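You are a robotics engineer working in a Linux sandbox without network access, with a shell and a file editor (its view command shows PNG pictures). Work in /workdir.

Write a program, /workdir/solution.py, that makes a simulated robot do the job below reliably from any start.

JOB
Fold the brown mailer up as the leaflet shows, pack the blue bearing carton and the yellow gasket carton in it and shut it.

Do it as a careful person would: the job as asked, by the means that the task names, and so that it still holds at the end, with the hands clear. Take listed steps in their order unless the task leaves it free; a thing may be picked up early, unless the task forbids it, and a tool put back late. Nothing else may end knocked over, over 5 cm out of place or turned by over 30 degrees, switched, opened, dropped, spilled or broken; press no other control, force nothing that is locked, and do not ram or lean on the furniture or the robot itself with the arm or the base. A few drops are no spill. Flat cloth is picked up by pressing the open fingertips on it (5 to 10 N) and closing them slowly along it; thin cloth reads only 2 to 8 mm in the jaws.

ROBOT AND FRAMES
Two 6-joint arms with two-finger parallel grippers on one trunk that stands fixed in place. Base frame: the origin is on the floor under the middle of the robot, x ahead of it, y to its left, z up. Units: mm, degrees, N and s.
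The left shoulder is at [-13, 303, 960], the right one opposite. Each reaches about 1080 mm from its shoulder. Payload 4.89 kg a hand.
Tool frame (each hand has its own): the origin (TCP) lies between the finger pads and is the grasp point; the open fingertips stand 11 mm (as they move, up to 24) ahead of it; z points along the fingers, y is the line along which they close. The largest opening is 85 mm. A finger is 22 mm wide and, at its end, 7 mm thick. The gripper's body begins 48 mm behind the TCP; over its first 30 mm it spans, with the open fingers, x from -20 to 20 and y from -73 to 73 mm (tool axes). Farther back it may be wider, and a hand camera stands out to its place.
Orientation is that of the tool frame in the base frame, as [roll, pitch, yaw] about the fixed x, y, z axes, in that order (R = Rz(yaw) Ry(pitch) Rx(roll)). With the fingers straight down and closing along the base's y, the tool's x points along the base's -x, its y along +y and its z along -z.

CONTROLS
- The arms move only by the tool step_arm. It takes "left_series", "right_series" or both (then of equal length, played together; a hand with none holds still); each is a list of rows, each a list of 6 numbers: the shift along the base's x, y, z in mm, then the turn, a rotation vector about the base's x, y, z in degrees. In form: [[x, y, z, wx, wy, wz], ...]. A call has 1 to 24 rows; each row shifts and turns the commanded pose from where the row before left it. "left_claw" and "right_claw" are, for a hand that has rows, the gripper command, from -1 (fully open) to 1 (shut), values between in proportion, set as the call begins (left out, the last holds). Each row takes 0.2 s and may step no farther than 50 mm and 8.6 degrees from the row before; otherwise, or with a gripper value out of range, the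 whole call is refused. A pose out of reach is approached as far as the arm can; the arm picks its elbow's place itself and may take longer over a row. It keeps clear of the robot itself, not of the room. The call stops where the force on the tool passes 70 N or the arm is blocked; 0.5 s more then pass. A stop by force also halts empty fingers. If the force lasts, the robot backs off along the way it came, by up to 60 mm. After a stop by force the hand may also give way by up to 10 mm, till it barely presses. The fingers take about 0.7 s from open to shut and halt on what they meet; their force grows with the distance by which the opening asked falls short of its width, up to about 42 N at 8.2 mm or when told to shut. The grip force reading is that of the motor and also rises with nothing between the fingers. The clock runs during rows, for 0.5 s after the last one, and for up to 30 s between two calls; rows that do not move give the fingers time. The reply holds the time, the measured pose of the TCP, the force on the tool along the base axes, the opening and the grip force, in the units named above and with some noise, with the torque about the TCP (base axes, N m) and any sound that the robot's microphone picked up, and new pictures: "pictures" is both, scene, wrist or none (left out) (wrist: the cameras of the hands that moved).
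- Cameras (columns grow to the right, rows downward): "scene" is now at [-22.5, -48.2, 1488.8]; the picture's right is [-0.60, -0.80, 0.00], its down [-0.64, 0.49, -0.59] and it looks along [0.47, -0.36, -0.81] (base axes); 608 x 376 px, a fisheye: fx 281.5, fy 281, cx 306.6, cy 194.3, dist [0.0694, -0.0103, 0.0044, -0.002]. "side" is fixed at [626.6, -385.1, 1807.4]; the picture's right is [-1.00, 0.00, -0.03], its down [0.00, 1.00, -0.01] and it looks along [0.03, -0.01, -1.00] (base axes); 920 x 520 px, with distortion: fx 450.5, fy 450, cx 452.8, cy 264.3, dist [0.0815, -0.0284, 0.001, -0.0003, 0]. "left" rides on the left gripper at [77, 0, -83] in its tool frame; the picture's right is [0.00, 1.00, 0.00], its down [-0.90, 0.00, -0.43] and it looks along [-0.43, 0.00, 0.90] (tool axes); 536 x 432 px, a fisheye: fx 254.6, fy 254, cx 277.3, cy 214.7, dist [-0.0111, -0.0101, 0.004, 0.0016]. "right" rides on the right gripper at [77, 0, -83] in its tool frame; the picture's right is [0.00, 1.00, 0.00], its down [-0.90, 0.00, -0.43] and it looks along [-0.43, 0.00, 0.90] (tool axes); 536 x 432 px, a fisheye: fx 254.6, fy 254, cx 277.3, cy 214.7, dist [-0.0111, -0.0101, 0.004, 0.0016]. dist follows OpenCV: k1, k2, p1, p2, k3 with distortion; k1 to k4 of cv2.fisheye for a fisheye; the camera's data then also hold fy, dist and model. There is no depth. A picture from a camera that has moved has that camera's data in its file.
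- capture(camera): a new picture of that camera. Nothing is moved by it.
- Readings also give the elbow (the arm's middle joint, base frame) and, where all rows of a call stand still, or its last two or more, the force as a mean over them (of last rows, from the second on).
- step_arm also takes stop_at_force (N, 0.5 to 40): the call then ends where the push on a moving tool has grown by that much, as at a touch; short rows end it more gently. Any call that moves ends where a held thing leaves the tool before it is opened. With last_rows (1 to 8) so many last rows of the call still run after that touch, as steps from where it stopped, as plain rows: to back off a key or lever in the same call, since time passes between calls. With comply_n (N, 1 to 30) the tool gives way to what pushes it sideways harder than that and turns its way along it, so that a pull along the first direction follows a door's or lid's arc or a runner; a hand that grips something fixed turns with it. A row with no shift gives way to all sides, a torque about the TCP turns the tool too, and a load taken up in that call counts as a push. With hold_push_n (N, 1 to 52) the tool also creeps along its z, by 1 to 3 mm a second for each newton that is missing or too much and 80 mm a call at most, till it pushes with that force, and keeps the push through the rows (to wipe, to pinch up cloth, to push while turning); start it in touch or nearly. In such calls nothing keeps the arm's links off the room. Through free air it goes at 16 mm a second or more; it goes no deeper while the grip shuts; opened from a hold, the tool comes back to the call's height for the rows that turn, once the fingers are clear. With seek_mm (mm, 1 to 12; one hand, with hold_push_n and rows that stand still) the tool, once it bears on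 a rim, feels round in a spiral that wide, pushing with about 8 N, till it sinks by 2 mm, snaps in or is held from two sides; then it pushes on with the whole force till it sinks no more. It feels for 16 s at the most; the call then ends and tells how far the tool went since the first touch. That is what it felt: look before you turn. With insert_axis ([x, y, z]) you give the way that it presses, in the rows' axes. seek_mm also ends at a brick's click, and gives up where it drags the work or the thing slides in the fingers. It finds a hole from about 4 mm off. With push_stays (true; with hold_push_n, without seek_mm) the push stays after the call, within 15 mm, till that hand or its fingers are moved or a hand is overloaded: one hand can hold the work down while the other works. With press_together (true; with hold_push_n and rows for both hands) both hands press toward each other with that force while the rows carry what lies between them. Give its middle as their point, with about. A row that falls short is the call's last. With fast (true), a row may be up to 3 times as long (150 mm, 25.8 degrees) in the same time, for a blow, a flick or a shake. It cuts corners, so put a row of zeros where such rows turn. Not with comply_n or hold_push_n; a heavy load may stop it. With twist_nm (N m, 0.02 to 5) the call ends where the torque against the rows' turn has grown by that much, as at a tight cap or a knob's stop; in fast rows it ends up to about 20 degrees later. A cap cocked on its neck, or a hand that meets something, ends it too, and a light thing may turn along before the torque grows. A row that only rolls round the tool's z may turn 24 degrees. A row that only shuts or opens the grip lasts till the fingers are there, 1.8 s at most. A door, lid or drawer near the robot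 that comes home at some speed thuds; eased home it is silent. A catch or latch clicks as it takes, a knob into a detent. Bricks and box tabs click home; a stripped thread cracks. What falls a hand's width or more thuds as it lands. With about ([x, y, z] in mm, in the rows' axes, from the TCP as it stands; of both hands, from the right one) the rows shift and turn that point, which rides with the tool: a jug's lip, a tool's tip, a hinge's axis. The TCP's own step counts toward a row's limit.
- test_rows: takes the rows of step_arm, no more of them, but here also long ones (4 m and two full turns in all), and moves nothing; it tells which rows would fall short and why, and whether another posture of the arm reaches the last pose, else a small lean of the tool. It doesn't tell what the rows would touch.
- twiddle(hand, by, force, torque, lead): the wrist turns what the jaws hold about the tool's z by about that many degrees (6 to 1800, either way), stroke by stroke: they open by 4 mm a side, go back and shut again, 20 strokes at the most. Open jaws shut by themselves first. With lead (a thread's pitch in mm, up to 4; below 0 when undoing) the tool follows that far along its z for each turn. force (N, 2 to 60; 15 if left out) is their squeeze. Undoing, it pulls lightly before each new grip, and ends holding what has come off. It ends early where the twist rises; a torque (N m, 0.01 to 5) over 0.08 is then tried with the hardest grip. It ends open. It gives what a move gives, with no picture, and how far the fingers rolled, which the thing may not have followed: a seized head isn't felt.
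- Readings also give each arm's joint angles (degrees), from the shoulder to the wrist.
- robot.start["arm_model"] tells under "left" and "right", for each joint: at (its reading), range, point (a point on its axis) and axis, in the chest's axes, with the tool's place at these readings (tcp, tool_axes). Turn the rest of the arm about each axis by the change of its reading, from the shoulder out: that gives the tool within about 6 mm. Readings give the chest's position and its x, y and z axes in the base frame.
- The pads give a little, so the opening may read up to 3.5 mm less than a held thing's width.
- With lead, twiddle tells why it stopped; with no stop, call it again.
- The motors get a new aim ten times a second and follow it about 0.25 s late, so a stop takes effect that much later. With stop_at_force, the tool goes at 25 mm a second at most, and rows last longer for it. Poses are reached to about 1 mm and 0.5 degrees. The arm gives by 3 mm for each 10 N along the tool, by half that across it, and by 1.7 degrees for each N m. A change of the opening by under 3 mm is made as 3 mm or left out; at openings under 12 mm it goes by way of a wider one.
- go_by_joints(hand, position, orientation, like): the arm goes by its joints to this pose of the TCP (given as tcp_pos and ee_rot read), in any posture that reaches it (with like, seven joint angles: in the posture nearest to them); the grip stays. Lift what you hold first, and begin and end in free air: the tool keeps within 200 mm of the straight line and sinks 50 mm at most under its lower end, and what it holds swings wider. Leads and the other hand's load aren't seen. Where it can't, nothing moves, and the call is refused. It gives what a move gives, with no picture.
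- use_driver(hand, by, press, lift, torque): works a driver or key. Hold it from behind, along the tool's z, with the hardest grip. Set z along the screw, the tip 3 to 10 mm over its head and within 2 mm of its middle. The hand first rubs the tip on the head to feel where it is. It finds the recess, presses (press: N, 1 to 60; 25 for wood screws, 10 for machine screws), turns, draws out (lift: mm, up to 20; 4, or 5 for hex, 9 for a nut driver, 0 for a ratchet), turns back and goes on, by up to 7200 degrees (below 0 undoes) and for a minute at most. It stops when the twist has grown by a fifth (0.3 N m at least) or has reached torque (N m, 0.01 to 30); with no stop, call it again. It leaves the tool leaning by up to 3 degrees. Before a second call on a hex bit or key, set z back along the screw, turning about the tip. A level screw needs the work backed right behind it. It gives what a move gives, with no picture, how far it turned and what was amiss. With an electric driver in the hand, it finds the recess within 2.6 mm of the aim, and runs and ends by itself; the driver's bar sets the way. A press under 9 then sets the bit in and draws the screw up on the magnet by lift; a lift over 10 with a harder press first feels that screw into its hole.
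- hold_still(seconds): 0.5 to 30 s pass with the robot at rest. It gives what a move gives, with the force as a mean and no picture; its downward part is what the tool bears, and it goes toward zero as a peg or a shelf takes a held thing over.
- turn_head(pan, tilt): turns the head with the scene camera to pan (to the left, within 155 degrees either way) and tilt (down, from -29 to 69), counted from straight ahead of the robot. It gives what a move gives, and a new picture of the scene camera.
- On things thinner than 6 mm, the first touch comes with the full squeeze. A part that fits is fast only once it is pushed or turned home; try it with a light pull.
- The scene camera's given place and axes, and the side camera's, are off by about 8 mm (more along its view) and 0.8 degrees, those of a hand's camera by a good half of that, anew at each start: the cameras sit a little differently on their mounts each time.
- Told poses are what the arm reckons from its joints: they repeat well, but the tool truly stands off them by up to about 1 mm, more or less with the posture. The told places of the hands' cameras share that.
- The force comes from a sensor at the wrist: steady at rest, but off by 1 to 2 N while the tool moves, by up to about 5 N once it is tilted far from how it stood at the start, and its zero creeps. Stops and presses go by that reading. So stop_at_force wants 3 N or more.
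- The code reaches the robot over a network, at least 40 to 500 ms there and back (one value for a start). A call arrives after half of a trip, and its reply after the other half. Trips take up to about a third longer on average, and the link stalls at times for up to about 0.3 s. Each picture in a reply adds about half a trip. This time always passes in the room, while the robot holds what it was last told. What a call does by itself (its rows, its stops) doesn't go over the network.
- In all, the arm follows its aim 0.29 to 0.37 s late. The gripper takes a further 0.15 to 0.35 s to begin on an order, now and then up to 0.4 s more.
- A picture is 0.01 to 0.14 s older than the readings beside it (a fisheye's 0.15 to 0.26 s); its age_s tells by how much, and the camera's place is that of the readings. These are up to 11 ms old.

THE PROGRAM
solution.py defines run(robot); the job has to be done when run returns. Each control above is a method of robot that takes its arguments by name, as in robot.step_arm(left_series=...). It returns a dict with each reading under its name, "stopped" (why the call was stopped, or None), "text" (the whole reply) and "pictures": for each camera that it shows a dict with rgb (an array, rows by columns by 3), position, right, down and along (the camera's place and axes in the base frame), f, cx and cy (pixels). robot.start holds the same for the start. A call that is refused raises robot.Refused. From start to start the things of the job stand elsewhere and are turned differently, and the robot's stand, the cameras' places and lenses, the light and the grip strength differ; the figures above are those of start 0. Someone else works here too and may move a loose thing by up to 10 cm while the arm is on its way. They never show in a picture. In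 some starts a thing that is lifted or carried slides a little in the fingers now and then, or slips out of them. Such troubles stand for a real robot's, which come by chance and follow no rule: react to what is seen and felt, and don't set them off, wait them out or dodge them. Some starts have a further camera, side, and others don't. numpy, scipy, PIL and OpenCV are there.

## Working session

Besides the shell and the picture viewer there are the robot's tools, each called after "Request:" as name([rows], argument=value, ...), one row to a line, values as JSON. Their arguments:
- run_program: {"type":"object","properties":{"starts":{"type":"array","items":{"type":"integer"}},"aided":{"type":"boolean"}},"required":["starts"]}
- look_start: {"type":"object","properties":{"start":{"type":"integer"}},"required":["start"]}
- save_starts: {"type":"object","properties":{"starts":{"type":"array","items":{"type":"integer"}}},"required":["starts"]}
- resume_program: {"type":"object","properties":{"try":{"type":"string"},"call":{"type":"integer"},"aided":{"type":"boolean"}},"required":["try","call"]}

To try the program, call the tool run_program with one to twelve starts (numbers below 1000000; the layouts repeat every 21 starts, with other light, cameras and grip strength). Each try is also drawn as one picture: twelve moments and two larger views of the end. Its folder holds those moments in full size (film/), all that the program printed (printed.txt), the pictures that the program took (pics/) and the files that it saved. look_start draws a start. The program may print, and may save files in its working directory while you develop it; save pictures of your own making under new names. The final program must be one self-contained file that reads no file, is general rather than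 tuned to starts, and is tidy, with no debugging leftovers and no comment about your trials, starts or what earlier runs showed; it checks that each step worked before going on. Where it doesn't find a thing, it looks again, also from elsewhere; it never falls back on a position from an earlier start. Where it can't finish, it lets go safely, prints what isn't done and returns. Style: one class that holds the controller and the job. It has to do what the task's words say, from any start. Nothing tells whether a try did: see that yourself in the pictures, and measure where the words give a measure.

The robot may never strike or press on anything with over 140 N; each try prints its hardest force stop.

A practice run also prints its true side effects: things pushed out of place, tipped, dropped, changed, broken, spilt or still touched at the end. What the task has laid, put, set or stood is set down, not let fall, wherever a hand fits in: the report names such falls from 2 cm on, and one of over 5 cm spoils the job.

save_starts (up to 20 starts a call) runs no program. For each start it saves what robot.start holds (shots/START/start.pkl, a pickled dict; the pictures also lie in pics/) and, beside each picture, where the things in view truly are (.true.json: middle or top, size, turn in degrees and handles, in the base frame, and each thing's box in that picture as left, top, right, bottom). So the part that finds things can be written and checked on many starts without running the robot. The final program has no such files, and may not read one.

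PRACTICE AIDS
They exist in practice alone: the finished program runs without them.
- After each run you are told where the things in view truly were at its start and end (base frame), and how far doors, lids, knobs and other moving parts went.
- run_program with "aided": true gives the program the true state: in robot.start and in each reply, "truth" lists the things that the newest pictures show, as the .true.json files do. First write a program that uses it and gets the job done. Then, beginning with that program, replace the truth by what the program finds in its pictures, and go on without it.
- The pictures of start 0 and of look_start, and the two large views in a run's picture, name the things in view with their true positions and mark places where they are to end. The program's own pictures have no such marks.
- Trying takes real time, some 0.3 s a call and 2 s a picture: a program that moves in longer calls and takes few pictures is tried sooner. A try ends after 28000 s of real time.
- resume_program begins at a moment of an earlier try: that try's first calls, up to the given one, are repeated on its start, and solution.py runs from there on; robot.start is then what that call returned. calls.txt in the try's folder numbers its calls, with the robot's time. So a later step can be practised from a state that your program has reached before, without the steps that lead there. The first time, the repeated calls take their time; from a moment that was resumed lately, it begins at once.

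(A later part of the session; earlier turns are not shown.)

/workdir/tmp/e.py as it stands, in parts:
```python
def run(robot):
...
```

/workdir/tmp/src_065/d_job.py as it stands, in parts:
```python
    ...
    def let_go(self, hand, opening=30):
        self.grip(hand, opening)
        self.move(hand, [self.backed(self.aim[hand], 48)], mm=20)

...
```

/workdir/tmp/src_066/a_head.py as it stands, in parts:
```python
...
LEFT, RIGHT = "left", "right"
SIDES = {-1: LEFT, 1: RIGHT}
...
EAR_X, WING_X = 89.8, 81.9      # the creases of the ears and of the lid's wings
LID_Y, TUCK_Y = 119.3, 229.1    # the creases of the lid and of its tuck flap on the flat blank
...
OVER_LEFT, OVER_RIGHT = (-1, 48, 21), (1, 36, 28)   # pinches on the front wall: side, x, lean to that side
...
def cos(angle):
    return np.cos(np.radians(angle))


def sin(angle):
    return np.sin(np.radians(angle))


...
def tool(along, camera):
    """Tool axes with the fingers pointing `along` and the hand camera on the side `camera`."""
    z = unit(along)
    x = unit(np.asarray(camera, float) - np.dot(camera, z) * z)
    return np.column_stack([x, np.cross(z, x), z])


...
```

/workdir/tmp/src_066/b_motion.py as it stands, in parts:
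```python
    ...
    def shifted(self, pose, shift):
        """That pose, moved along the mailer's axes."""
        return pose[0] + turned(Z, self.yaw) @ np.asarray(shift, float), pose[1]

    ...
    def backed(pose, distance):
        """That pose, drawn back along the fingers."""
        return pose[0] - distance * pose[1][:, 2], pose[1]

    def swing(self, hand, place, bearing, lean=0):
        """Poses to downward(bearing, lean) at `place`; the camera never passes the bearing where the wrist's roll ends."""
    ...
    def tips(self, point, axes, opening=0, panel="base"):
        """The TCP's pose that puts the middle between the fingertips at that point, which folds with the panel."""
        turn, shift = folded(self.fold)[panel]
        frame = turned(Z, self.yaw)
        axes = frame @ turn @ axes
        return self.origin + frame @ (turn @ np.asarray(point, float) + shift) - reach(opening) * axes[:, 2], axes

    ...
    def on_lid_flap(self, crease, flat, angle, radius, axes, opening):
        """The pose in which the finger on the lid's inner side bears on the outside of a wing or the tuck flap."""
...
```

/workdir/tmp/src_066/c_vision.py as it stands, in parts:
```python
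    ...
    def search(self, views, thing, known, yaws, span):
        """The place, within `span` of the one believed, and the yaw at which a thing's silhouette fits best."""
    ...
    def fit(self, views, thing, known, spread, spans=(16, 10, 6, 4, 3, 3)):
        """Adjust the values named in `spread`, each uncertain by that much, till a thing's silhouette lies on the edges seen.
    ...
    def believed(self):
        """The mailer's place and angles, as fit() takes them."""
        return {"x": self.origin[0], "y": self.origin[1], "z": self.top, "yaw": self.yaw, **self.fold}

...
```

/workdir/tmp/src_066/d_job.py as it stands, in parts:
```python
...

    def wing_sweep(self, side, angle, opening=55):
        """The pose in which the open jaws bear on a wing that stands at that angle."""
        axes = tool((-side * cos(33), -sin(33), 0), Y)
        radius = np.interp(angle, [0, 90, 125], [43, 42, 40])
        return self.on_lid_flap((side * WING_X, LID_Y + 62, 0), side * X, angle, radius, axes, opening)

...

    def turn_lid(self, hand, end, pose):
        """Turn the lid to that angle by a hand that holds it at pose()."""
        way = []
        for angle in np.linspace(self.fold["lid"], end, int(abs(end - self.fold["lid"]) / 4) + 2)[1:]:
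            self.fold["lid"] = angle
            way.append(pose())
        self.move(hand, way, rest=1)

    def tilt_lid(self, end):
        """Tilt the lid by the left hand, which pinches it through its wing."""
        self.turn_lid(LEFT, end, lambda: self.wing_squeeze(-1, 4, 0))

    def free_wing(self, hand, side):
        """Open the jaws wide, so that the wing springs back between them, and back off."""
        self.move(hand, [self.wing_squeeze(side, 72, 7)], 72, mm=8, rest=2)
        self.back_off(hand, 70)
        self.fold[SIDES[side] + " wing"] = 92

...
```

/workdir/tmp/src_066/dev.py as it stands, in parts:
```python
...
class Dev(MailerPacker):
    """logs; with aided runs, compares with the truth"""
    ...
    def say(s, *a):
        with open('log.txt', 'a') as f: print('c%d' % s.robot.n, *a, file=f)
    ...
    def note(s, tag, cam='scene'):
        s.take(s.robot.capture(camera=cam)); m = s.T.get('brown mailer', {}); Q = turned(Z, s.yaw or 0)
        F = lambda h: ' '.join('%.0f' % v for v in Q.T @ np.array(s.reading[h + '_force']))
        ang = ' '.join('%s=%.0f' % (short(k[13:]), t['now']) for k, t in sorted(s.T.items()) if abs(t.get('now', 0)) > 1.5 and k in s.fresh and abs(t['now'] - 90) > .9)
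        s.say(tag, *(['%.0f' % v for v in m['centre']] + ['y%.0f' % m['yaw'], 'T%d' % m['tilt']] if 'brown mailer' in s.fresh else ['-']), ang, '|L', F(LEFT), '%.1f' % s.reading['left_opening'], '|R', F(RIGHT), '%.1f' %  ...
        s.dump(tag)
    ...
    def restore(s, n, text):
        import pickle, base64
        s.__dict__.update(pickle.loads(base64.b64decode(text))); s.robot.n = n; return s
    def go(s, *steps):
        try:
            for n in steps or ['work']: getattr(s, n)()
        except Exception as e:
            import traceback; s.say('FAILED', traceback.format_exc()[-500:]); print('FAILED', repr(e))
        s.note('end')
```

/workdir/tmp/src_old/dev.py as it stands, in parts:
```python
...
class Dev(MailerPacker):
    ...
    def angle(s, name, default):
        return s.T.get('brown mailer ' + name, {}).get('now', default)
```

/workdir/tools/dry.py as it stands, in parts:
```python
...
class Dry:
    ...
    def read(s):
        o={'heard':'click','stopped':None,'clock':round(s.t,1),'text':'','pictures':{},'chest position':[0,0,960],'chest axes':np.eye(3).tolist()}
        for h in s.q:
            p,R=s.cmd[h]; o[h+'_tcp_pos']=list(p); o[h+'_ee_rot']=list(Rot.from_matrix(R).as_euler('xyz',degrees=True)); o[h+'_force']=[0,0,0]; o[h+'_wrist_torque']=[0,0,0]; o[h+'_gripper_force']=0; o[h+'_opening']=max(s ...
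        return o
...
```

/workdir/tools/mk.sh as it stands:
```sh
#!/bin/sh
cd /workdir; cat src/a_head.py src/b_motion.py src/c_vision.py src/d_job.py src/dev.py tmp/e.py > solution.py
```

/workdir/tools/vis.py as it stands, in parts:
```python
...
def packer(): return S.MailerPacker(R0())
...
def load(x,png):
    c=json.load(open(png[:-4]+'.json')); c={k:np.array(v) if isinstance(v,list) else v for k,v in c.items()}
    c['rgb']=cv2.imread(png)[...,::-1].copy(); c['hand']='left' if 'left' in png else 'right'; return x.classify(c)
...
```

Request:
resume_program(try="runs/066_start1004", call=255, aided=true)

```text
start 1004: the program ran to its end; ended at 617 s after 28 calls; force stops 0; side effects: spares box front is still touched; spares box lid is still touched; spares box left dust is still touched; picture: runs/067_start1004/film.png
truly, at the start (base frame, mm): brown mailer middle [734.0, -297.0, 741.0], turned -107.0 degrees; blue bearing carton middle [871.0, 95.0, 749.0], turned -140.0 degrees; brown mailer inside top [738.0, -298.0, 743.0], turned -107.0 degrees; yellow gasket carton middle [705.0, -637.0, 750.0], turned -29.0 degrees; brown mailer right inner wall middle [676.0, -482.0, 741.0], turned to 0.0 degrees (shut 90.0, open 0.0); brown mailer right wall top middle [687.0, -449.0, 741.0], turned to 0.0 degrees (shut 90.0, open 0.0); brown mailer right front ear middle [617.0, -380.0, 741.0], turned to -0.0 degrees (shut 90.0, open 0.0); brown mailer right outer wall middle [697.0, -416.0, 741.0], turned to -0.0 degrees (shut 90.0, open 0.0); brown mailer left front ear middle [686.0, -161.0, 741.0], turned to -0.0 degrees (shut 90.0, open 0.0); brown mailer right back ear middle [783.0, -432.0, 741.0], turned to 0.0 degrees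 (shut 90.0, open 0.0); brown mailer left inner wall middle [792.0, -111.0, 741.0], turned to 0.0 degrees (shut 90.0, open 0.0); brown mailer left wall top middle [782.0, -144.0, 741.0], turned to 0.0 degrees (shut 90.0, open 0.0); brown mailer left outer wall middle [772.0, -177.0, 741.0], turned to -0.0 degrees (shut 90.0, open 0.0); brown mailer front wall middle [651.0, -270.0, 741.0], turned to 0.0 degrees (shut 90.0, open 0.0); brown mailer right lid wing middle [870.0, -449.0, 741.0], turned to 0.0 degrees (shut 90.0, open 0.0); brown mailer back wall middle [819.0, -323.0, 741.0], turned to -0.0 degrees (shut 90.0, open 0.0)
truly, at the end (base frame, mm): brown mailer middle [685.0, -124.0, 742.0], turned -90.0 degrees; blue bearing carton middle [687.0, -165.0, 752.0], turned -91.0 degrees; brown mailer inside top [689.0, -124.0, 743.0], turned -90.0 degrees; yellow gasket carton middle [687.0, -104.0, 753.0], turned 1.0 degrees; brown mailer left lid wing middle [731.0, -65.0, 859.0], turned to 172.0 degrees (shut 90.0, open 0.0); brown mailer front wall middle [628.0, -124.0, 773.0], turned to 90.7 degrees (shut 90.0, open 0.0); brown mailer right front ear middle [653.0, -214.0, 771.0], turned to 89.5 degrees (shut 90.0, open 0.0); brown mailer right wall top middle [685.0, -215.0, 805.0], turned to 88.8 degrees (shut 90.0, open 0.0); brown mailer right inner wall middle [685.0, -211.0, 774.0], turned to 90.6 degrees (shut 90.0, open 0.0); brown mailer lid middle [734.0, -124.0, 859.0], turned to 5.1 degrees (shut 90.0, open 0.0); brown mailer right outer wall middle [685.0, -218.0, 773.0], turned to 89.6 degrees (shut 90.0, open 0.0); brown mailer left wall top middle [685.0, -34.0, 805.0], turned to 87.7 degrees (shut 90.0, open 0.0); brown mailer tuck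 flap middle [726.0, -124.0, 942.0], turned to -1.2 degrees (shut 90.0, open 0.0); brown mailer right back ear middle [715.0, -214.0, 771.0], turned to 89.5 degrees (shut 90.0, open 0.0); brown mailer left back ear middle [715.0, -34.0, 771.0], turned to 89.5 degrees (shut 90.0, open 0.0); brown mailer left inner wall middle [685.0, -38.0, 774.0], turned to 91.6 degrees (shut 90.0, open 0.0)
truly, parts that move: brown mailer right inner wall turns from 90 (shut) to 0 (open) degrees: 0 at the start, 0 to 101.6 on the way, 90.6 at the end; brown mailer right wall top turns from 90 (shut) to 0 (open) degrees: 0 at the start, 0 to 98.6 on the way, 88.8 at the end; brown mailer right front ear turns from 90 (shut) to 0 (open) degrees: -0 at the start, -0 to 172 on the way, 89.5 at the end; brown mailer right outer wall turns from 90 (shut) to 0 (open) degrees: -0 at the start, -0 to 90.5 on the way, 89.6 at the end; brown mailer left front ear turns from 90 (shut) to 0 (open) degrees: -0 at the start, -0 to 170 on the way, 89.5 at the end; brown mailer right back ear turns from 90 (shut) to 0 (open) degrees: 0 at the start, -76.3 to 160.6 on the way, 89.5 at the end; brown mailer left inner wall turns from 90 (shut) to 0 (open) degrees: 0 at the start, 0 to 101.7 on the way, 91.6 at the end; brown mailer left wall top turns from 90 (shut) to 0 (open) degrees: 0 at the start, 0 to 99 on the way, 87.7 at the end
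```

```bash
cd /workdir; cat runs/067_start1004/log.txt; cat runs/067_start1004/calls.txt | tail -32 | tr '\n' ';'
```

```text
c256 #1 steps r 0.98 (685 -124 -90) err -1.0 -0.8 0.2 moved 0.2 -0.1 -0.0 l=-11/-10 lw=0/0 rw=-0/0 t=1/-1
c258 take_front r 685 -124 741 y-90 T0 lwt=88 l=-10 rwt=89 |L 1 0 -0 0.0 |R -0 0 -0 43.9
c260 take_front r 685 -124 741 y-90 T0 liw=92 lwt=88 l=-10 rwt=89 |L 1 1 -1 0.0 |R 1 0 -0 43.9
c262 take_front r 685 -124 741 y-90 T0 liw=92 lwt=88 l=-10 rwt=89 |L 1 0 -1 0.0 |R 0 1 -0 43.9
c264 grip r 685 -124 742 y-90 T0 liw=92 lwt=88 l=-10 rwt=89 |L 1 0 -0 0.0 |R 0 -0 -0 2.8
c266 flatten_wing l 685 -124 742 y-90 T0 liw=92 l=-10 rwt=89 |L 1 0 0 55.2 |R -0 0 -0 2.8
c268 flatten_wing l 685 -124 741 y-90 T0 lwt=88 l=-10 rwt=89 |L 1 -1 -0 55.2 |R -0 -0 -0 2.8
c270 flatten_wing l 684 -124 742 y-90 T0 bw=91 fw=91 liw=92 llw=29 lwt=88 rwt=89 |L 0 1 -1 54.7 |R 2 -1 -0 3.2
c272 flatten_wing l 685 -124 743 y-90 T1 fw=91 liw=92 llw=89 lwt=88 l=-4 rwt=89 |L -1 2 -2 55.2 |R 3 -1 -0 2.8
c274 flatten_wing l 685 -125 742 y-90 T0 liw=92 llw=127 lwt=88 l=-7 rwt=89 |L 0 0 -1 55.2 |R 1 0 -1 3.2
c276 flatten_wing l 685 -125 742 y-91 T0 liw=92 llw=138 lwt=88 l=-11 rwt=89 |L 1 0 -1 36.3 |R 1 1 -0 3.2
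c278 flatten_wing l 685 -125 742 y-90 T0 liw=92 llw=156 lwt=88 l=-10 rwt=89 |L 2 -0 0 20.0 |R 1 0 0 3.2
c280 flatten_wing l 685 -125 742 y-90 T0 llw=172 lwt=88 l=-11 rwt=89 |L 0 -0 0 8.1 |R 2 0 -0 2.8
c282 turn_lid l 685 -124 742 y-90 T0 liw=92 llw=172 lwt=88 l=5 rwt=89 |L -0 1 0 8.1 |R 2 0 -0 3.2
c283 end 685 -124 742 y-90 T0 liw=92 llw=172 lwt=88 l=5 rwt=89 |L -0 1 0 8.1 |R 2 0 -0 3.2
252 578.7 s step_arm;253 580.5 s step_arm;254 580.6 s capture;255 582.8 s step_arm;256 582.9 s capture;257 586.3 s step_arm;258 586.4 s capture;259 588.3 s step_arm;260 588.4 s capture;261 589.9 s step_arm;262 590.0 s capture;263 592.6 s step_arm;264 592.8 s capture;265 597.0 s step_arm;266 597.1 s capture;267 600.9 s step_arm;268 601.0 s capture;269 603.7 s step_arm;270 603.8 s capture;271 606.1 s step_arm;272 606.2 s capture;273 608.1 s step_arm;274 608.2 s capture;275 610.3 s step_arm;276 610.4 s capture;277 611.8 s step_arm;278 612.0 s capture;279 614.1 s step_arm;280 614.2 s capture;281 616.3 s step_arm;282 616.4 s capture;283 616.6 s capture;
```

```bash
cd /workdir; export PYTHONPATH=tools:$PYTHONPATH; python3 - <<'E'
import pickle,base64
d=pickle.load(open('tmp/s1004.pkl','rb'))
d['cartons']={}
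open('tmp/e.py','w').write('''def run(robot):
    x=Dev(robot).restore(0,%r)
    print(robot.start['text'][:1200])
    def steps():
        for c in ('scene','left','right'): x.note(c,c)
    x.steps=steps; x.go('steps'); print(open('log.txt').read())
'''%base64.b64encode(pickle.dumps(d)).decode())
E
sh tools/mk.sh
```

```text
(no output)
```

Request:
resume_program(try="runs/066_start1004", call=268, aided=true)

```text
start 1004: the program ran to its end; ended at 611 s after 4 calls; force stops 0; side effects: spares box front is still touched; spares box left dust is still touched; picture: runs/068_start1004/film.png
truly, at the start (base frame, mm): brown mailer middle [734.0, -297.0, 741.0], turned -107.0 degrees; blue bearing carton middle [871.0, 95.0, 749.0], turned -140.0 degrees; brown mailer inside top [738.0, -298.0, 743.0], turned -107.0 degrees; yellow gasket carton middle [705.0, -637.0, 750.0], turned -29.0 degrees; brown mailer right inner wall middle [676.0, -482.0, 741.0], turned to 0.0 degrees (shut 90.0, open 0.0); brown mailer right wall top middle [687.0, -449.0, 741.0], turned to 0.0 degrees (shut 90.0, open 0.0); brown mailer right front ear middle [617.0, -380.0, 741.0], turned to -0.0 degrees (shut 90.0, open 0.0); brown mailer right outer wall middle [697.0, -416.0, 741.0], turned to -0.0 degrees (shut 90.0, open 0.0); brown mailer left front ear middle [686.0, -161.0, 741.0], turned to -0.0 degrees (shut 90.0, open 0.0); brown mailer right back ear middle [783.0, -432.0, 741.0], turned to 0.0 degrees (shut 90.0, open 0.0); brown mailer left inner wall middle [792.0, -111.0, 741.0], turned to 0.0 degrees (shut 90.0, open 0.0); brown mailer left wall top middle [782.0, -144.0, 741.0], turned to 0.0 degrees (shut 90.0, open 0.0); brown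 mailer left outer wall middle [772.0, -177.0, 741.0], turned to -0.0 degrees (shut 90.0, open 0.0); brown mailer front wall middle [651.0, -270.0, 741.0], turned to 0.0 degrees (shut 90.0, open 0.0); brown mailer right lid wing middle [870.0, -449.0, 741.0], turned to 0.0 degrees (shut 90.0, open 0.0); brown mailer back wall middle [819.0, -323.0, 741.0], turned to -0.0 degrees (shut 90.0, open 0.0)
truly, at the end (base frame, mm): brown mailer middle [688.0, -128.0, 748.0], turned -94.0 degrees; blue bearing carton middle [688.0, -170.0, 756.0], turned -95.0 degrees; yellow gasket carton middle [693.0, -109.0, 761.0], turned -4.0 degrees; brown mailer left lid wing middle [736.0, -56.0, 874.0], turned to 85.9 degrees (shut 90.0, open 0.0); brown mailer front wall middle [632.0, -126.0, 780.0], turned to 91.2 degrees (shut 90.0, open 0.0); brown mailer right wall top middle [682.0, -222.0, 805.0], turned to 88.8 degrees (shut 90.0, open 0.0); brown mailer right inner wall middle [682.0, -216.0, 774.0], turned to 90.6 degrees (shut 90.0, open 0.0); brown mailer right outer wall middle [682.0, -223.0, 773.0], turned to 89.6 degrees (shut 90.0, open 0.0); brown mailer left wall top middle [694.0, -43.0, 818.0], turned to 87.7 degrees (shut 90.0, open 0.0); brown mailer lid middle [753.0, -141.0, 865.0], turned to -4.9 degrees (shut 90.0, open 0.0); brown mailer left back ear middle [727.0, -43.0, 785.0], turned to 89.5 degrees (shut 90.0, open 0.0); brown mailer left inner wall middle [694.0, -44.0, 787.0], turned to 91.6 degrees (shut 90.0, open 0.0); brown mailer left outer wall middle [695.0, -37.0, 786.0], turned to 89.6 degrees (shut 90.0, open 0.0); brown mailer tuck flap middle [763.0, -147.0, 947.0], turned to -1.2 degrees (shut 90.0, open 0.0); brown mailer back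 wall middle [746.0, -134.0, 780.0], turned to 88.2 degrees (shut 90.0, open 0.0); brown mailer right lid wing middle [745.0, -246.0, 858.0], turned to 0.1 degrees (shut 90.0, open 0.0)
truly, parts that move: brown mailer right inner wall turns from 90 (shut) to 0 (open) degrees: 0 at the start, 0 to 90.6 on the way, 90.6 at the end; brown mailer right wall top turns from 90 (shut) to 0 (open) degrees: 0 at the start, 0 to 88.8 on the way, 88.8 at the end; brown mailer right front ear turns from 90 (shut) to 0 (open) degrees: -0 at the start, -0 to -0 on the way, -0 at the end; brown mailer right outer wall turns from 90 (shut) to 0 (open) degrees: -0 at the start, -0 to 89.6 on the way, 89.6 at the end; brown mailer left front ear turns from 90 (shut) to 0 (open) degrees: -0 at the start, -0 to -0 on the way, -0 at the end; brown mailer right back ear turns from 90 (shut) to 0 (open) degrees: 0 at the start, 0 to 0 on the way, 0 at the end; brown mailer left inner wall turns from 90 (shut) to 0 (open) degrees: 0 at the start, 0 to 91.6 on the way, 91.6 at the end; brown mailer left wall top turns from 90 (shut) to 0 (open) degrees: 0 at the start, 0 to 87.7 on the way, 87.7 at the end
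clock: 610.7
left_tcp_pos: [753.0, -52.8, 878.4]
left_ee_rot: [160.3, -55.6, -73.3]
left_force: [-0.2, 1.4, 0.7]
left_wrist_torque: [0.11, 0.09, -0.13]
left_opening: 31.3
left_gripper_force: 4.6
left_joint angles: [10.5, 51.9, 0.0, 73.2, 130.9, 32.3, 109.9]
left_elbow: [387.2, 352.0, 1222.0]
right_tcp_pos: [628.9, -174.1, 802.9]
right_ee_rot: [179.3, 27.6, -91.5]
right_force: [-0.5, -3.0, -0.7]
right_wrist_torque: [0.1, 0.11, -0.36]
right_opening: 3.9
right_gripper_force: 17.6
right_joint angles: [0.0, 31.6, 0.0, 109.4, 140.9, 62.4, -88.8]
right_elbow: [283.1, -412.9, 1322.0]
left joints allow a turn about the tool's z of: [280.0, -60.0]
chest position: [-0.0, 0.1, 960.1]
chest axes: [[1.0, 0.0, 0.0001], [0.0, 1.0, 0.0], [-0.0001, 0.0, 1.0]]
head pan, tilt: [2.6, 46.4]
stopped in row 3 (left hand): the held thing left the tool; the commanded pose is now the measured one
c1 scene 688 -128 748 y-94 T4 bw=88 fw=91 liw=92 llw=86 lwt=88 l=-5 rwt=89 |L -1 -0 1 31.3 |R 3 -1 -1 3.9
c2 left 688 -128 748 y-94 T4 bw=88 fw=91 liw=92 llw=86 lwt=88 l=-5 rwt=89 |L -1 -0 1 31.3 |R 3 -1 -1 3.9
c3 right 688 -128 748 y-94 T4 bw=88 fw=91 liw=92 llw=86 lwt=88 l=-5 rwt=89 |L -1 -0 1 31.3 |R 3 -1 -1 3.9
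c4 end 688 -128 748 y-94 T4 bw=88 fw=91 liw=92 llw=86 lwt=88 l=-5 rwt=89 |L -1 -0 1 31.3 |R 3 -1 -1 3.9
```

```bash
cd /workdir; ls runs/068_start1004/pics | tail; python3 - <<'E'
from PIL import Image
import glob
fs=sorted(glob.glob('runs/068_start1004/pics/*.png'))[-4:-1]
ims=[Image.open(f).convert('RGB') for f in fs]
W=sum(i.width for i in ims)
im=Image.new('RGB',(W,432)); x=0
for i in ims: im.paste(i,(x,0)); x+=i.width
im.save('tmp/v.png'); print(fs)
E
```

```text
314_scene.json
314_scene.png
315_left.json
315_left.png
316_right.json
316_right.png
317_scene.json
317_scene.png
['runs/068_start1004/pics/314_scene.png', 'runs/068_start1004/pics/315_left.png', 'runs/068_start1004/pics/316_right.png']
```

View /workdir/tmp/v.png

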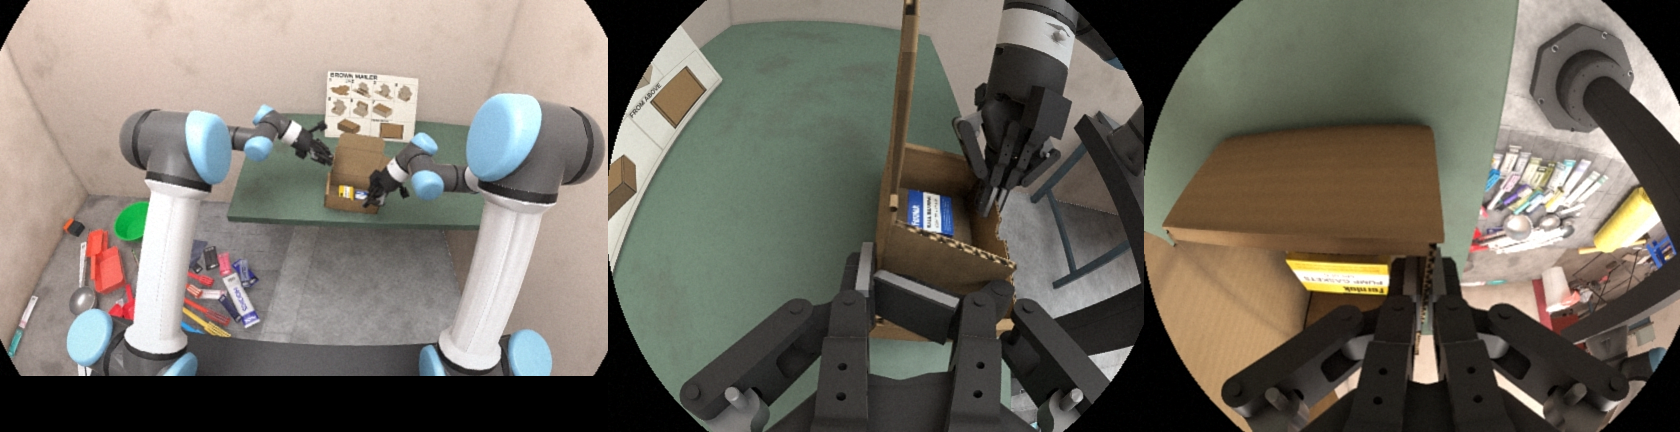

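Request:
resume_program(try="runs/066_start1004", call=264, aided=true)

```text
start 1004: the program ran to its end; ended at 604 s after 4 calls; force stops 0; side effects: spares box front is still touched; spares box left dust is still touched; picture: runs/069_start1004/film.png
truly, at the start (base frame, mm): brown mailer middle [734.0, -297.0, 741.0], turned -107.0 degrees; blue bearing carton middle [871.0, 95.0, 749.0], turned -140.0 degrees; brown mailer inside top [738.0, -298.0, 743.0], turned -107.0 degrees; yellow gasket carton middle [705.0, -637.0, 750.0], turned -29.0 degrees; brown mailer right inner wall middle [676.0, -482.0, 741.0], turned to 0.0 degrees (shut 90.0, open 0.0); brown mailer right wall top middle [687.0, -449.0, 741.0], turned to 0.0 degrees (shut 90.0, open 0.0); brown mailer right front ear middle [617.0, -380.0, 741.0], turned to -0.0 degrees (shut 90.0, open 0.0); brown mailer right outer wall middle [697.0, -416.0, 741.0], turned to -0.0 degrees (shut 90.0, open 0.0); brown mailer left front ear middle [686.0, -161.0, 741.0], turned to -0.0 degrees (shut 90.0, open 0.0); brown mailer right back ear middle [783.0, -432.0, 741.0], turned to 0.0 degrees (shut 90.0, open 0.0); brown mailer left inner wall middle [792.0, -111.0, 741.0], turned to 0.0 degrees (shut 90.0, open 0.0); brown mailer left wall top middle [782.0, -144.0, 741.0], turned to 0.0 degrees (shut 90.0, open 0.0); brown mailer left outer wall middle [772.0, -177.0, 741.0], turned to -0.0 degrees (shut 90.0, open 0.0); brown mailer front wall middle [651.0, -270.0, 741.0], turned to 0.0 degrees (shut 90.0, open 0.0); brown mailer right lid wing middle [870.0, -449.0, 741.0], turned to 0.0 degrees (shut 90.0, open 0.0); brown mailer back wall middle [819.0,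 -323.0, 741.0], turned to -0.0 degrees (shut 90.0, open 0.0)
truly, at the end (base frame, mm): brown mailer middle [685.0, -126.0, 743.0], turned -90.0 degrees; blue bearing carton middle [687.0, -167.0, 753.0], turned -91.0 degrees; brown mailer inside top [689.0, -126.0, 745.0], turned -90.0 degrees; yellow gasket carton middle [688.0, -105.0, 755.0], turned 0.0 degrees; brown mailer left lid wing middle [711.0, -30.0, 858.0], turned to 50.1 degrees (shut 90.0, open 0.0); brown mailer front wall middle [629.0, -126.0, 774.0], turned to 91.2 degrees (shut 90.0, open 0.0); brown mailer right wall top middle [684.0, -216.0, 805.0], turned to 88.8 degrees (shut 90.0, open 0.0); brown mailer right outer wall middle [684.0, -219.0, 774.0], turned to 89.6 degrees (shut 90.0, open 0.0); brown mailer left wall top middle [685.0, -36.0, 807.0], turned to 87.7 degrees (shut 90.0, open 0.0); brown mailer left outer wall middle [685.0, -32.0, 776.0], turned to 89.6 degrees (shut 90.0, open 0.0); brown mailer lid middle [728.0, -127.0, 860.0], turned to 10.2 degrees (shut 90.0, open 0.0); brown mailer left inner wall middle [685.0, -40.0, 776.0], turned to 91.6 degrees (shut 90.0, open 0.0); brown mailer back wall middle [740.0, -126.0, 775.0], turned to 91.2 degrees (shut 90.0, open 0.0); brown mailer right lid wing middle [728.0, -232.0, 859.0], turned to 0.1 degrees (shut 90.0, open 0.0); brown mailer tuck flap middle [712.0, -128.0, 941.0], turned to -1.2 degrees (shut 90.0, open 0.0)
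truly, parts that move: brown mailer right inner wall turns from 90 (shut) to 0 (open) degrees: 0 at the start, 0 to 90.6 on the way, 90.6 at the end; brown mailer right wall top turns from 90 (shut) to 0 (open) degrees: 0 at the start, 0 to 88.8 on the way, 88.8 at the end; brown mailer right front ear turns from 90 (shut) to 0 (open) degrees: -0 at the start, -0 to -0 on the way, -0 at the end; brown mailer right outer wall turns from 90 (shut) to 0 (open) degrees: -0 at the start, -0 to 89.6 on the way, 89.6 at the end; brown mailer left front ear turns from 90 (shut) to 0 (open) degrees: -0 at the start, -0 to -0 on the way, -0 at the end; brown mailer right back ear turns from 90 (shut) to 0 (open) degrees: 0 at the start, 0 to 0 on the way, 0 at the end; brown mailer left inner wall turns from 90 (shut) to 0 (open) degrees: 0 at the start, 0 to 91.6 on the way, 91.6 at the end; brown mailer left wall top turns from 90 (shut) to 0 (open) degrees: 0 at the start, 0 to 87.7 on the way, 87.7 at the end
clock: 603.0
left_tcp_pos: [742.1, -17.9, 868.7]
left_ee_rot: [160.2, -55.5, -73.6]
left_force: [1.1, 3.0, 0.0]
left_wrist_torque: [0.15, 0.12, -0.2]
left_opening: 57.3
left_gripper_force: 0.2
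left_joint angles: [8.0, 49.6, 0.0, 78.2, 129.1, 32.2, 104.7]
left_elbow: [379.2, 368.0, 1236.0]
right_tcp_pos: [628.1, -173.2, 800.5]
right_ee_rot: [179.0, 28.0, -90.3]
right_force: [-0.4, -4.9, 0.1]
right_wrist_torque: [0.25, 0.05, -0.15]
right_opening: 3.2
right_gripper_force: 16.5
right_joint angles: [-0.1, 32.0, 0.0, 109.0, 139.9, 62.0, -90.3]
right_elbow: [285.1, -412.9, 1321.0]
left joints allow a turn about the tool's z of: [280.0, -70.0]
chest position: [0.1, 0.1, 960.1]
chest axes: [[1.0, 0.0, 0.0], [0.0, 1.0, 0.0], [0.0, 0.0, 1.0]]
head pan, tilt: [2.6, 46.4]
c1 scene 685 -126 743 y-90 T1 bw=91 fw=91 liw=92 llw=50 lwt=88 l=11 rwt=89 |L -3 1 0 57.3 |R 5 -0 0 3.2
c2 left 685 -126 743 y-90 T1 bw=91 fw=91 liw=92 llw=50 lwt=88 l=10 rwt=89 |L -3 1 0 57.3 |R 5 -0 0 3.2
c3 right 685 -126 743 y-90 T1 bw=91 fw=91 liw=92 llw=50 lwt=88 l=10 rwt=89 |L -3 1 0 57.3 |R 5 -0 0 3.2
c4 end 685 -126 743 y-90 T1 bw=91 fw=91 liw=92 llw=50 lwt=88 l=10 rwt=89 |L -3 1 0 57.3 |R 5 -0 0 3.2
```

```bash
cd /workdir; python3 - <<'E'
from PIL import Image
import glob
fs=sorted(glob.glob('runs/069_start1004/pics/*.png'))[-4:-1]
a=Image.open(fs[1]).convert('RGB').resize((1072,864)); b=Image.open(fs[0]).convert('RGB').crop((230,80,430,240)).resize((600,480))
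im=Image.new('RGB',(1672,864)); im.paste(a,(0,0)); im.paste(b,(1072,0)); im.save('tmp/v.png')
E
```

```text
(no output)
```

View /workdir/tmp/v.png

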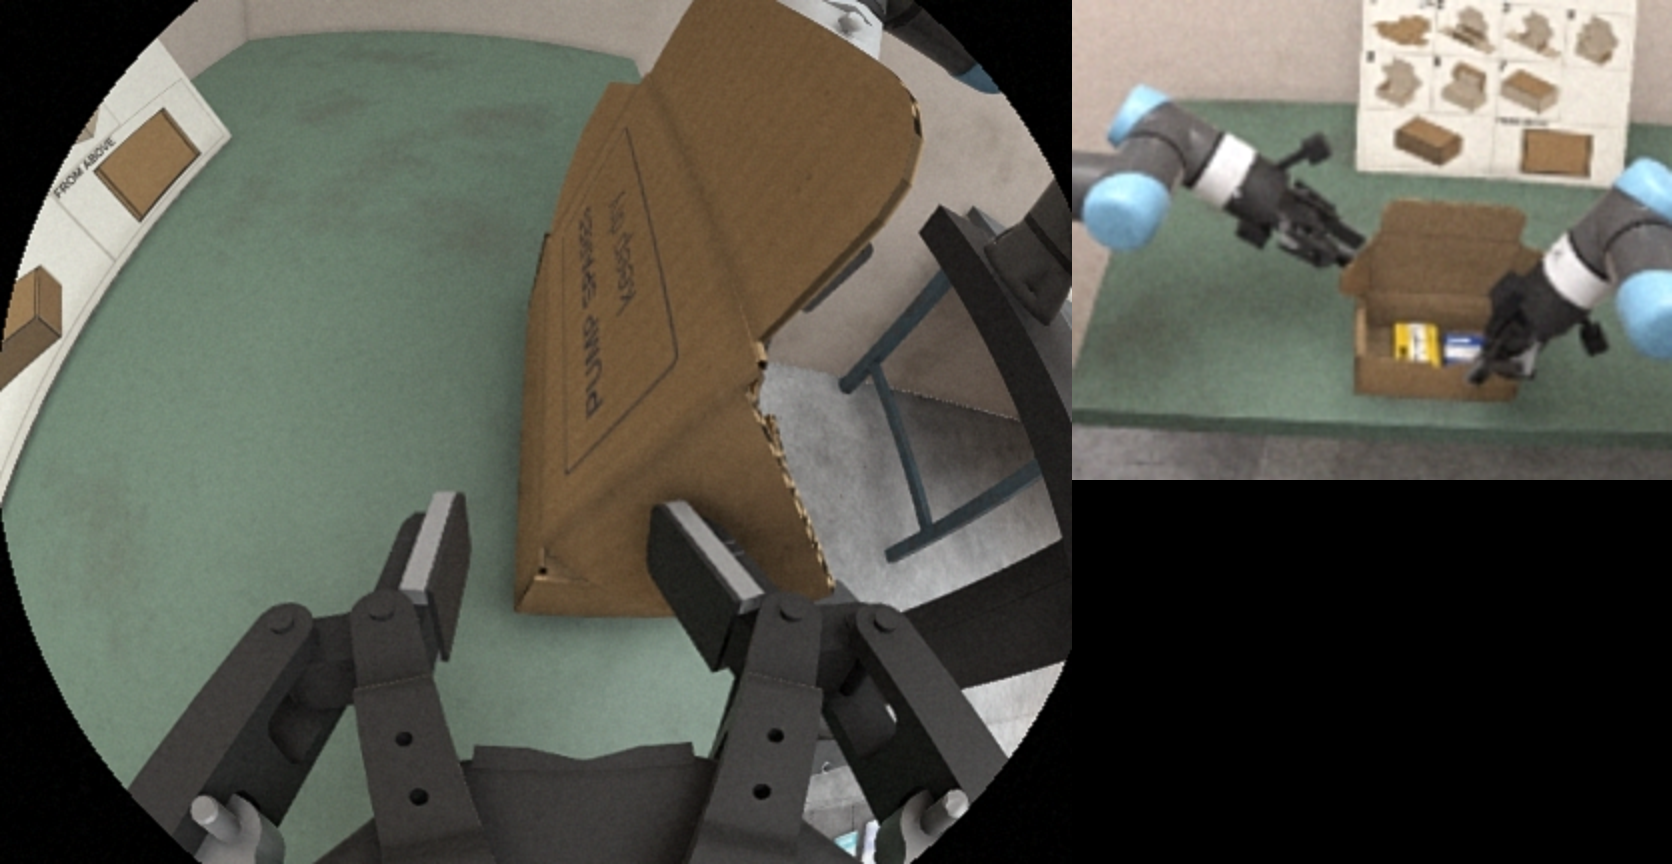

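```bash
cd /workdir; export PYTHONPATH=tools:$PYTHONPATH; cat runs/05[138]_*/log.txt runs/064*/log.txt | grep -E "^c[0-9]+ #[0-9]+ [a-z_]+ [lr] " | python3 -c "
import sys,collections,re
d=collections.defaultdict(list)
for l in sys.stdin:
    w=l.split(); s=[float(v) for v in w[4:6] if re.fullmatch(r'[01]\.\d\d',v)]
    if s: d[w[2]].append(max(s))
for k,v in d.items(): print(k,len(v),sorted(v)[:8])
"
python3 - <<'E'
from vis import *
import itertools
x=packer(); d=pickle.load(open('/workdir/tmp/s1004.pkl','rb')); x.__dict__.update(d)
loose=["lid","left wing","right wing","tuck"]
for n in ('355_right','357_right','359_right','368_right'):
    x.origin=d['origin'].copy(); x.yaw=d['yaw']; x.fold.update({'lid':8,'tuck':65,'left wing':92,'right wing':92})
    v=load(x,f'/workdir/runs/066_start1004/pics/{n}.png'); t=time.process_time()
    spread = {"x": 8, "y": 8, "z": 0.7, "yaw": 3, **dict.fromkeys(loose, 8)}
    best=x.fit([v],'mailer',x.believed(),spread); s0=best[1]
    start=x.search([v],'mailer',x.believed(),x.yaw+np.arange(-180,180,6),200)[1]
    best=max(best,x.fit([v],'mailer',start,spread),key=lambda r:r[1]); s1=best[1]
    print(n,'%.2f %.2f'%(s0,s1),[round(start[k]) for k in ('x','y','yaw')],[round(best[0][k]) for k in ('x','y','yaw',*loose)])
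    for crease,change in itertools.product(loose*2,(-60,-30,30)):
        if best[1]<.9: best=max(best,x.fit([v],'mailer',{**best[0],crease:best[0][crease]+change},spread),key=lambda r:r[1])
    print('   %.2f'%best[1],[round(best[0][k]) for k in ('x','y','yaw',*loose)],'%.1fs'%(time.process_time()-t))
E
```

```text
lay_out 128 [0.64, 0.92, 0.99, 0.99, 0.99, 0.99, 0.99, 0.99]
raise_back 42 [0.93, 0.93, 0.94, 0.94, 0.94, 0.94, 0.94, 0.94]
retake_front 125 [0.92, 0.93, 0.94, 0.95, 0.95, 0.96, 0.96, 0.96]
look_from_side 168 [0.7, 0.81, 0.82, 0.82, 0.83, 0.83, 0.84, 0.84]
pack_both 42 [0.96, 0.97, 0.98, 0.98, 0.98, 0.98, 0.98, 0.98]
stow 83 [0.89, 0.89, 0.89, 0.89, 0.9, 0.9, 0.9, 0.9]
inspect 138 [0.92, 0.92, 0.93, 0.93, 0.93, 0.94, 0.94, 0.94]
shut 41 [0.95, 0.96, 0.96, 0.97, 0.97, 0.97, 0.97, 0.97]
fold_flaps 29 [0.78, 0.82, 0.82, 0.83, 0.83, 0.83, 0.84, 0.85]
calibrate 2 [0.59, 0.88]
355_right 0.10 0.10 [832, 8, -270] [687, -121, -89, -2, 92, 93, 61]
   0.17 [707, -141, -92, -14, 92, 127, 88] 1.5s
357_right 0.07 0.16 [668, 48, -246] [667, 46, -246, 16, 92, 92, 79]
   0.26 [679, 20, -247, 21, 32, 32, 77] 1.5s
359_right 0.10 0.36 [644, -52, -66] [646, -62, -69, 6, 92, 92, 64]
   0.44 [641, -64, -69, 4, 69, -6, 52] 1.6s
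368_right 0.04 0.08 [856, -24, -60] [858, -32, -61, 11, 92, 91, 66]
   0.12 [863, -18, -62, 20, 92, -3, 46] 1.7s
```

```bash
cd /workdir; export PYTHONPATH=tools:$PYTHONPATH; python3 - <<'E'
s=open('src/d_job.py').read()
a=s.index('    def wing_sweep('); b=s.index('    def turn_lid(')
s=s[:a]+'''    def wing_sweep(self, side, angle, opening):
        """The pose in which a finger bears on a wing that stands at that angle."""
        axes = tool((-side * cos(33), -sin(33), 0), Y)
        radius = np.interp(angle, [0, 90, 125], [43, 42, 40])
        return self.on_lid_flap((side * WING_X, LID_Y + (62 if opening else 52), 0), side * X, angle, radius, axes, opening)

    def wing_squeeze(self, side, opening, gap):
        """The pose with the jaws across a folded wing and the lid, `gap` clear of the lid's outside."""
        axes = tool((-side * cos(33), -sin(33), 0), Y)
        return self.tips((side * 50, LID_Y + 62, opening / 2 - gap), axes, opening, "lid")

    def flatten_wing(self, hand, side, shut):
        """Roll a wing over and squeeze it onto the lid, so that it will spring back to a right angle only.

        An open finger would curl under the fresh crease, so that is broken with shut jaws. Tells whether the wing lies flat.
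        """
        behind = self.wing_sweep(side, -20, 0)
        clear = self.backed(behind, 40)
        self.move(hand, self.swing(hand, self.shifted(clear, (side * 45, -85, 30))[0], self.yaw + 90 + 90 * side), 0)
        self.move(hand, [self.shifted(clear, (side * 20, -10, 0)), clear, behind])
        for angles in ((0, 15, 30, 45), (60, 75, 90, 105)):
            self.move(hand, [self.wing_sweep(side, a, 0) for a in angles], mm=10, rest=1)
        self.move(hand, [self.wing_sweep(side, a, 0) for a in (85, 65, 45, 20)], mm=12)
        self.move(hand, [self.wing_sweep(side, 20, 55)], 55, mm=8, rest=2)
        for angles in ((45, 60, 75, 90), (105, 115, 125)):
            self.move(hand, [self.wing_sweep(side, a, 55) for a in angles], mm=10, rest=1)
        for opening, gap in ((36, 4), (20, 1), (shut, 0)):
            self.move(hand, [self.wing_squeeze(side, opening, gap)], opening, mm=4, rest=1)
        self.fold[SIDES[side] + " wing"] = 175
        return 5.5 < self.reading[hand + "_opening"] < shut + 8

'''+s[b:]
open('src/d_job.py','w').write(s)
E
cat > tools/res1004.py <<'E'
"""res1004.py N <<< body : dev resume of runs/066_start1004 with the rebuilt state; every move is noted when x.trace() was called"""
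import pickle,base64,sys,os
d=pickle.load(open('/workdir/tmp/s1004.pkl','rb')); d['cartons']={}
body=sys.stdin.read()
open('/workdir/tmp/e.py','w').write('''def run(robot):
    x=Dev(robot).restore(%d,%r)
    mv=x.move
    def move(hand,way,opening=None,**kw):
        r=mv(hand,way,opening,**kw); x.note(sys._getframe(1).f_code.co_name+' '+hand[0]); return r
    def trace(on=True): x.move=move if on else mv
    def steps():
%s
    x.steps=steps; x.go('steps')
'''%(int(sys.argv[1]),base64.b64encode(pickle.dumps(d)).decode(),''.join('        '+l+'\n' for l in body.splitlines())))
os.system('/workdir/tools/mk.sh')
E
cat tools/dry2.py | head -70
python3 tools/res1004.py 260 <<'E'
x.pinch=OVER_RIGHT; trace()
x.say(x.flatten_wing(LEFT,-1,4)); x.tilt_lid(8); x.let_go(RIGHT)
x.say(x.flatten_wing(RIGHT,1,12)); x.free_wing(RIGHT,1)
E
```

```text
"""kinematic dry run of the whole job with faked sight: python3 tools/dry2.py layout[:edge] ..."""
import sys; sys.path[:0]=['/workdir/tools','/workdir']
from dry import *
import solution as S, glob, json
EDGE=json.load(open('/workdir/tmp/edges.json'))
class Fake(S.MailerPacker):
    def note(s,*a): pass
    def sticks_out(s,*a): return False
    def slid(s,*a): return 0
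    def bare(s,*a): return True
    def draw_nearer(s,h,t,d): s.log.append('draw %.0f'%d); super().draw_nearer(h,t,d)
    def picture(s,hand): return {'hand':hand}
    def recognise(s,v,loose=()): return True
    def notice_cartons(s,v): pass
    def survey(s):
        s.rise('left',1100); s.rise('right',1100)
        for side in S.SIDES: s.look(S.SIDES[side],np.array([800,-260-side*260,750]),470,lean=20)
        m=s.T['brown mailer']; s.top=740.; s.edge=s.robot.edge; s.ends=s.E[1:]; s.origin=np.array([*m['centre'][:2],740.]); s.yaw=m['yaw']
        s.cartons={k:np.array(s.T[S.NAMES[k]]['centre'][:2]) for k in S.SIZES}; s.cy={k:s.T[S.NAMES[k]]['yaw'] for k in S.SIZES}
    def fit(s,v,t,k,*a): return {**s.mounts,**k},1
    def measure_edge(s,v): pass
    def spot(s,v,t): return s.cartons[t]
    def fit_carton(s,v,t,p,h): return {'x':p[0],'y':p[1],'yaw':s.cy[t]}
    def inspect(s,hand,thing):
        s.locate(hand,s.yaw-90,[],290,14,0); return np.array([[s.cx-26,0],[s.cx+26,0]])
    def stow(s,t,x): super().stow(t,x); s.cx=x; return True
    def nudge(s,h,side,a,b): super().nudge(h,side,a,b); s.cx+=b-a
    def set_down(s,d):
        h=s.held[0]; super().set_down(d); R=s.aim[h][1]; s.cy[s.thing]+=np.degrees(np.arctan2(R[1,0],R[0,0]))-s.b0
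    def pick(s,h,t,k):
        r=super().pick(h,t,k); R=r[1]; s.thing=t; s.b0=np.degrees(np.arctan2(R[1,0],R[0,0])); s.log.append('pick %s lean%.0f w%d'%(t,np.degrees(np.arccos(min(1,-R[2,2]))),s.held[1])); return r
    def grip(s,h,w):
        r=super().grip(h,w)
        if sys._getframe(1).f_code.co_name=='pick' and w<80 and abs(w-round(w))>.1: s.robot.w[h]=w+2.5; s.reading[h+'_opening']=r=w+2.5
        return max(r,2.6)
    def move(s,h,way,opening=None,**k):
        r=super().move(h,way,opening,**k)
        if sys._getframe(1).f_code.co_name=='touch_table' and 'hold_push_n' in k:
            r=super().move(h,[(np.array([*s.aim[h][0][:2],764]),s.aim[h][1])]); s.reading['left_force']=[0,0,5.5]
        return r
    def carry_mailer(s,p,t): s.robot.held=s.aim['right']; super().carry_mailer(p,t); s.robot.held=None
    def drag(s,g,t):
        y=s.yaw; m=s.middle(); r=super().drag(g,t); d=s.middle()-m; s.origin=s.origin-.07*d; s.log.append('drag %.0f/%.0f %.0fmm'%(s.yaw-y,t,np.linalg.norm(d))); return r
def go(k,edge=None,upto=None,quiet=False):
    T={}
    for f in glob.glob(f'/workdir/shots/{k}/pics/*.true.json'):
        for t in json.load(open(f))['things']: T[t['name']]=t
    E=EDGE[str(k)]; r=Dry(edge or E[0]); st=pickle.load(open(f'/workdir/shots/{k}/start.pkl','rb'))
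    for h in r.q: r.cmd[h]=(np.array(st[h+'_tcp_pos']),r.cmd[h][1]); r.q[h]=A[h].ik(*r.cmd[h],np.array(st[h+'_joint angles'])[[0,1,3,4,5,6]],200)[0]
    r.start=r.read(); x=Fake(r); x.T=T; x.E=E; x.log=[]; r.x=x
    for n in('survey','touch_table','lay_out','raise_front','raise_back','fold_sides','pack_both','shut'):
        if n=='pack_both' and os.environ.get('MOVE'): x.cartons.update({k:np.array(v,float) for k,v in eval(os.environ['MOVE']).items()})
        getattr(x,n)()
        if not quiet: r.report(n)
        if n==upto: break
    if quiet:
        print(k,'edge',r.edge,'t%.0f'%r.t,*['%s err%.0f jump%.0f gap%.0f margin%.0f'%(h[0],-v[0],-v[1],v[3],v[6:].min()) for h,v in r.m.items()],x.log)
    else: print(x.log)
if __name__=='__main__':
    for a in sys.argv[1:]:
        k,_,e=a.partition(':'); go(int(k),int(e) if e else None,os.environ.get('UPTO'),bool(os.environ.get('Q')))
```

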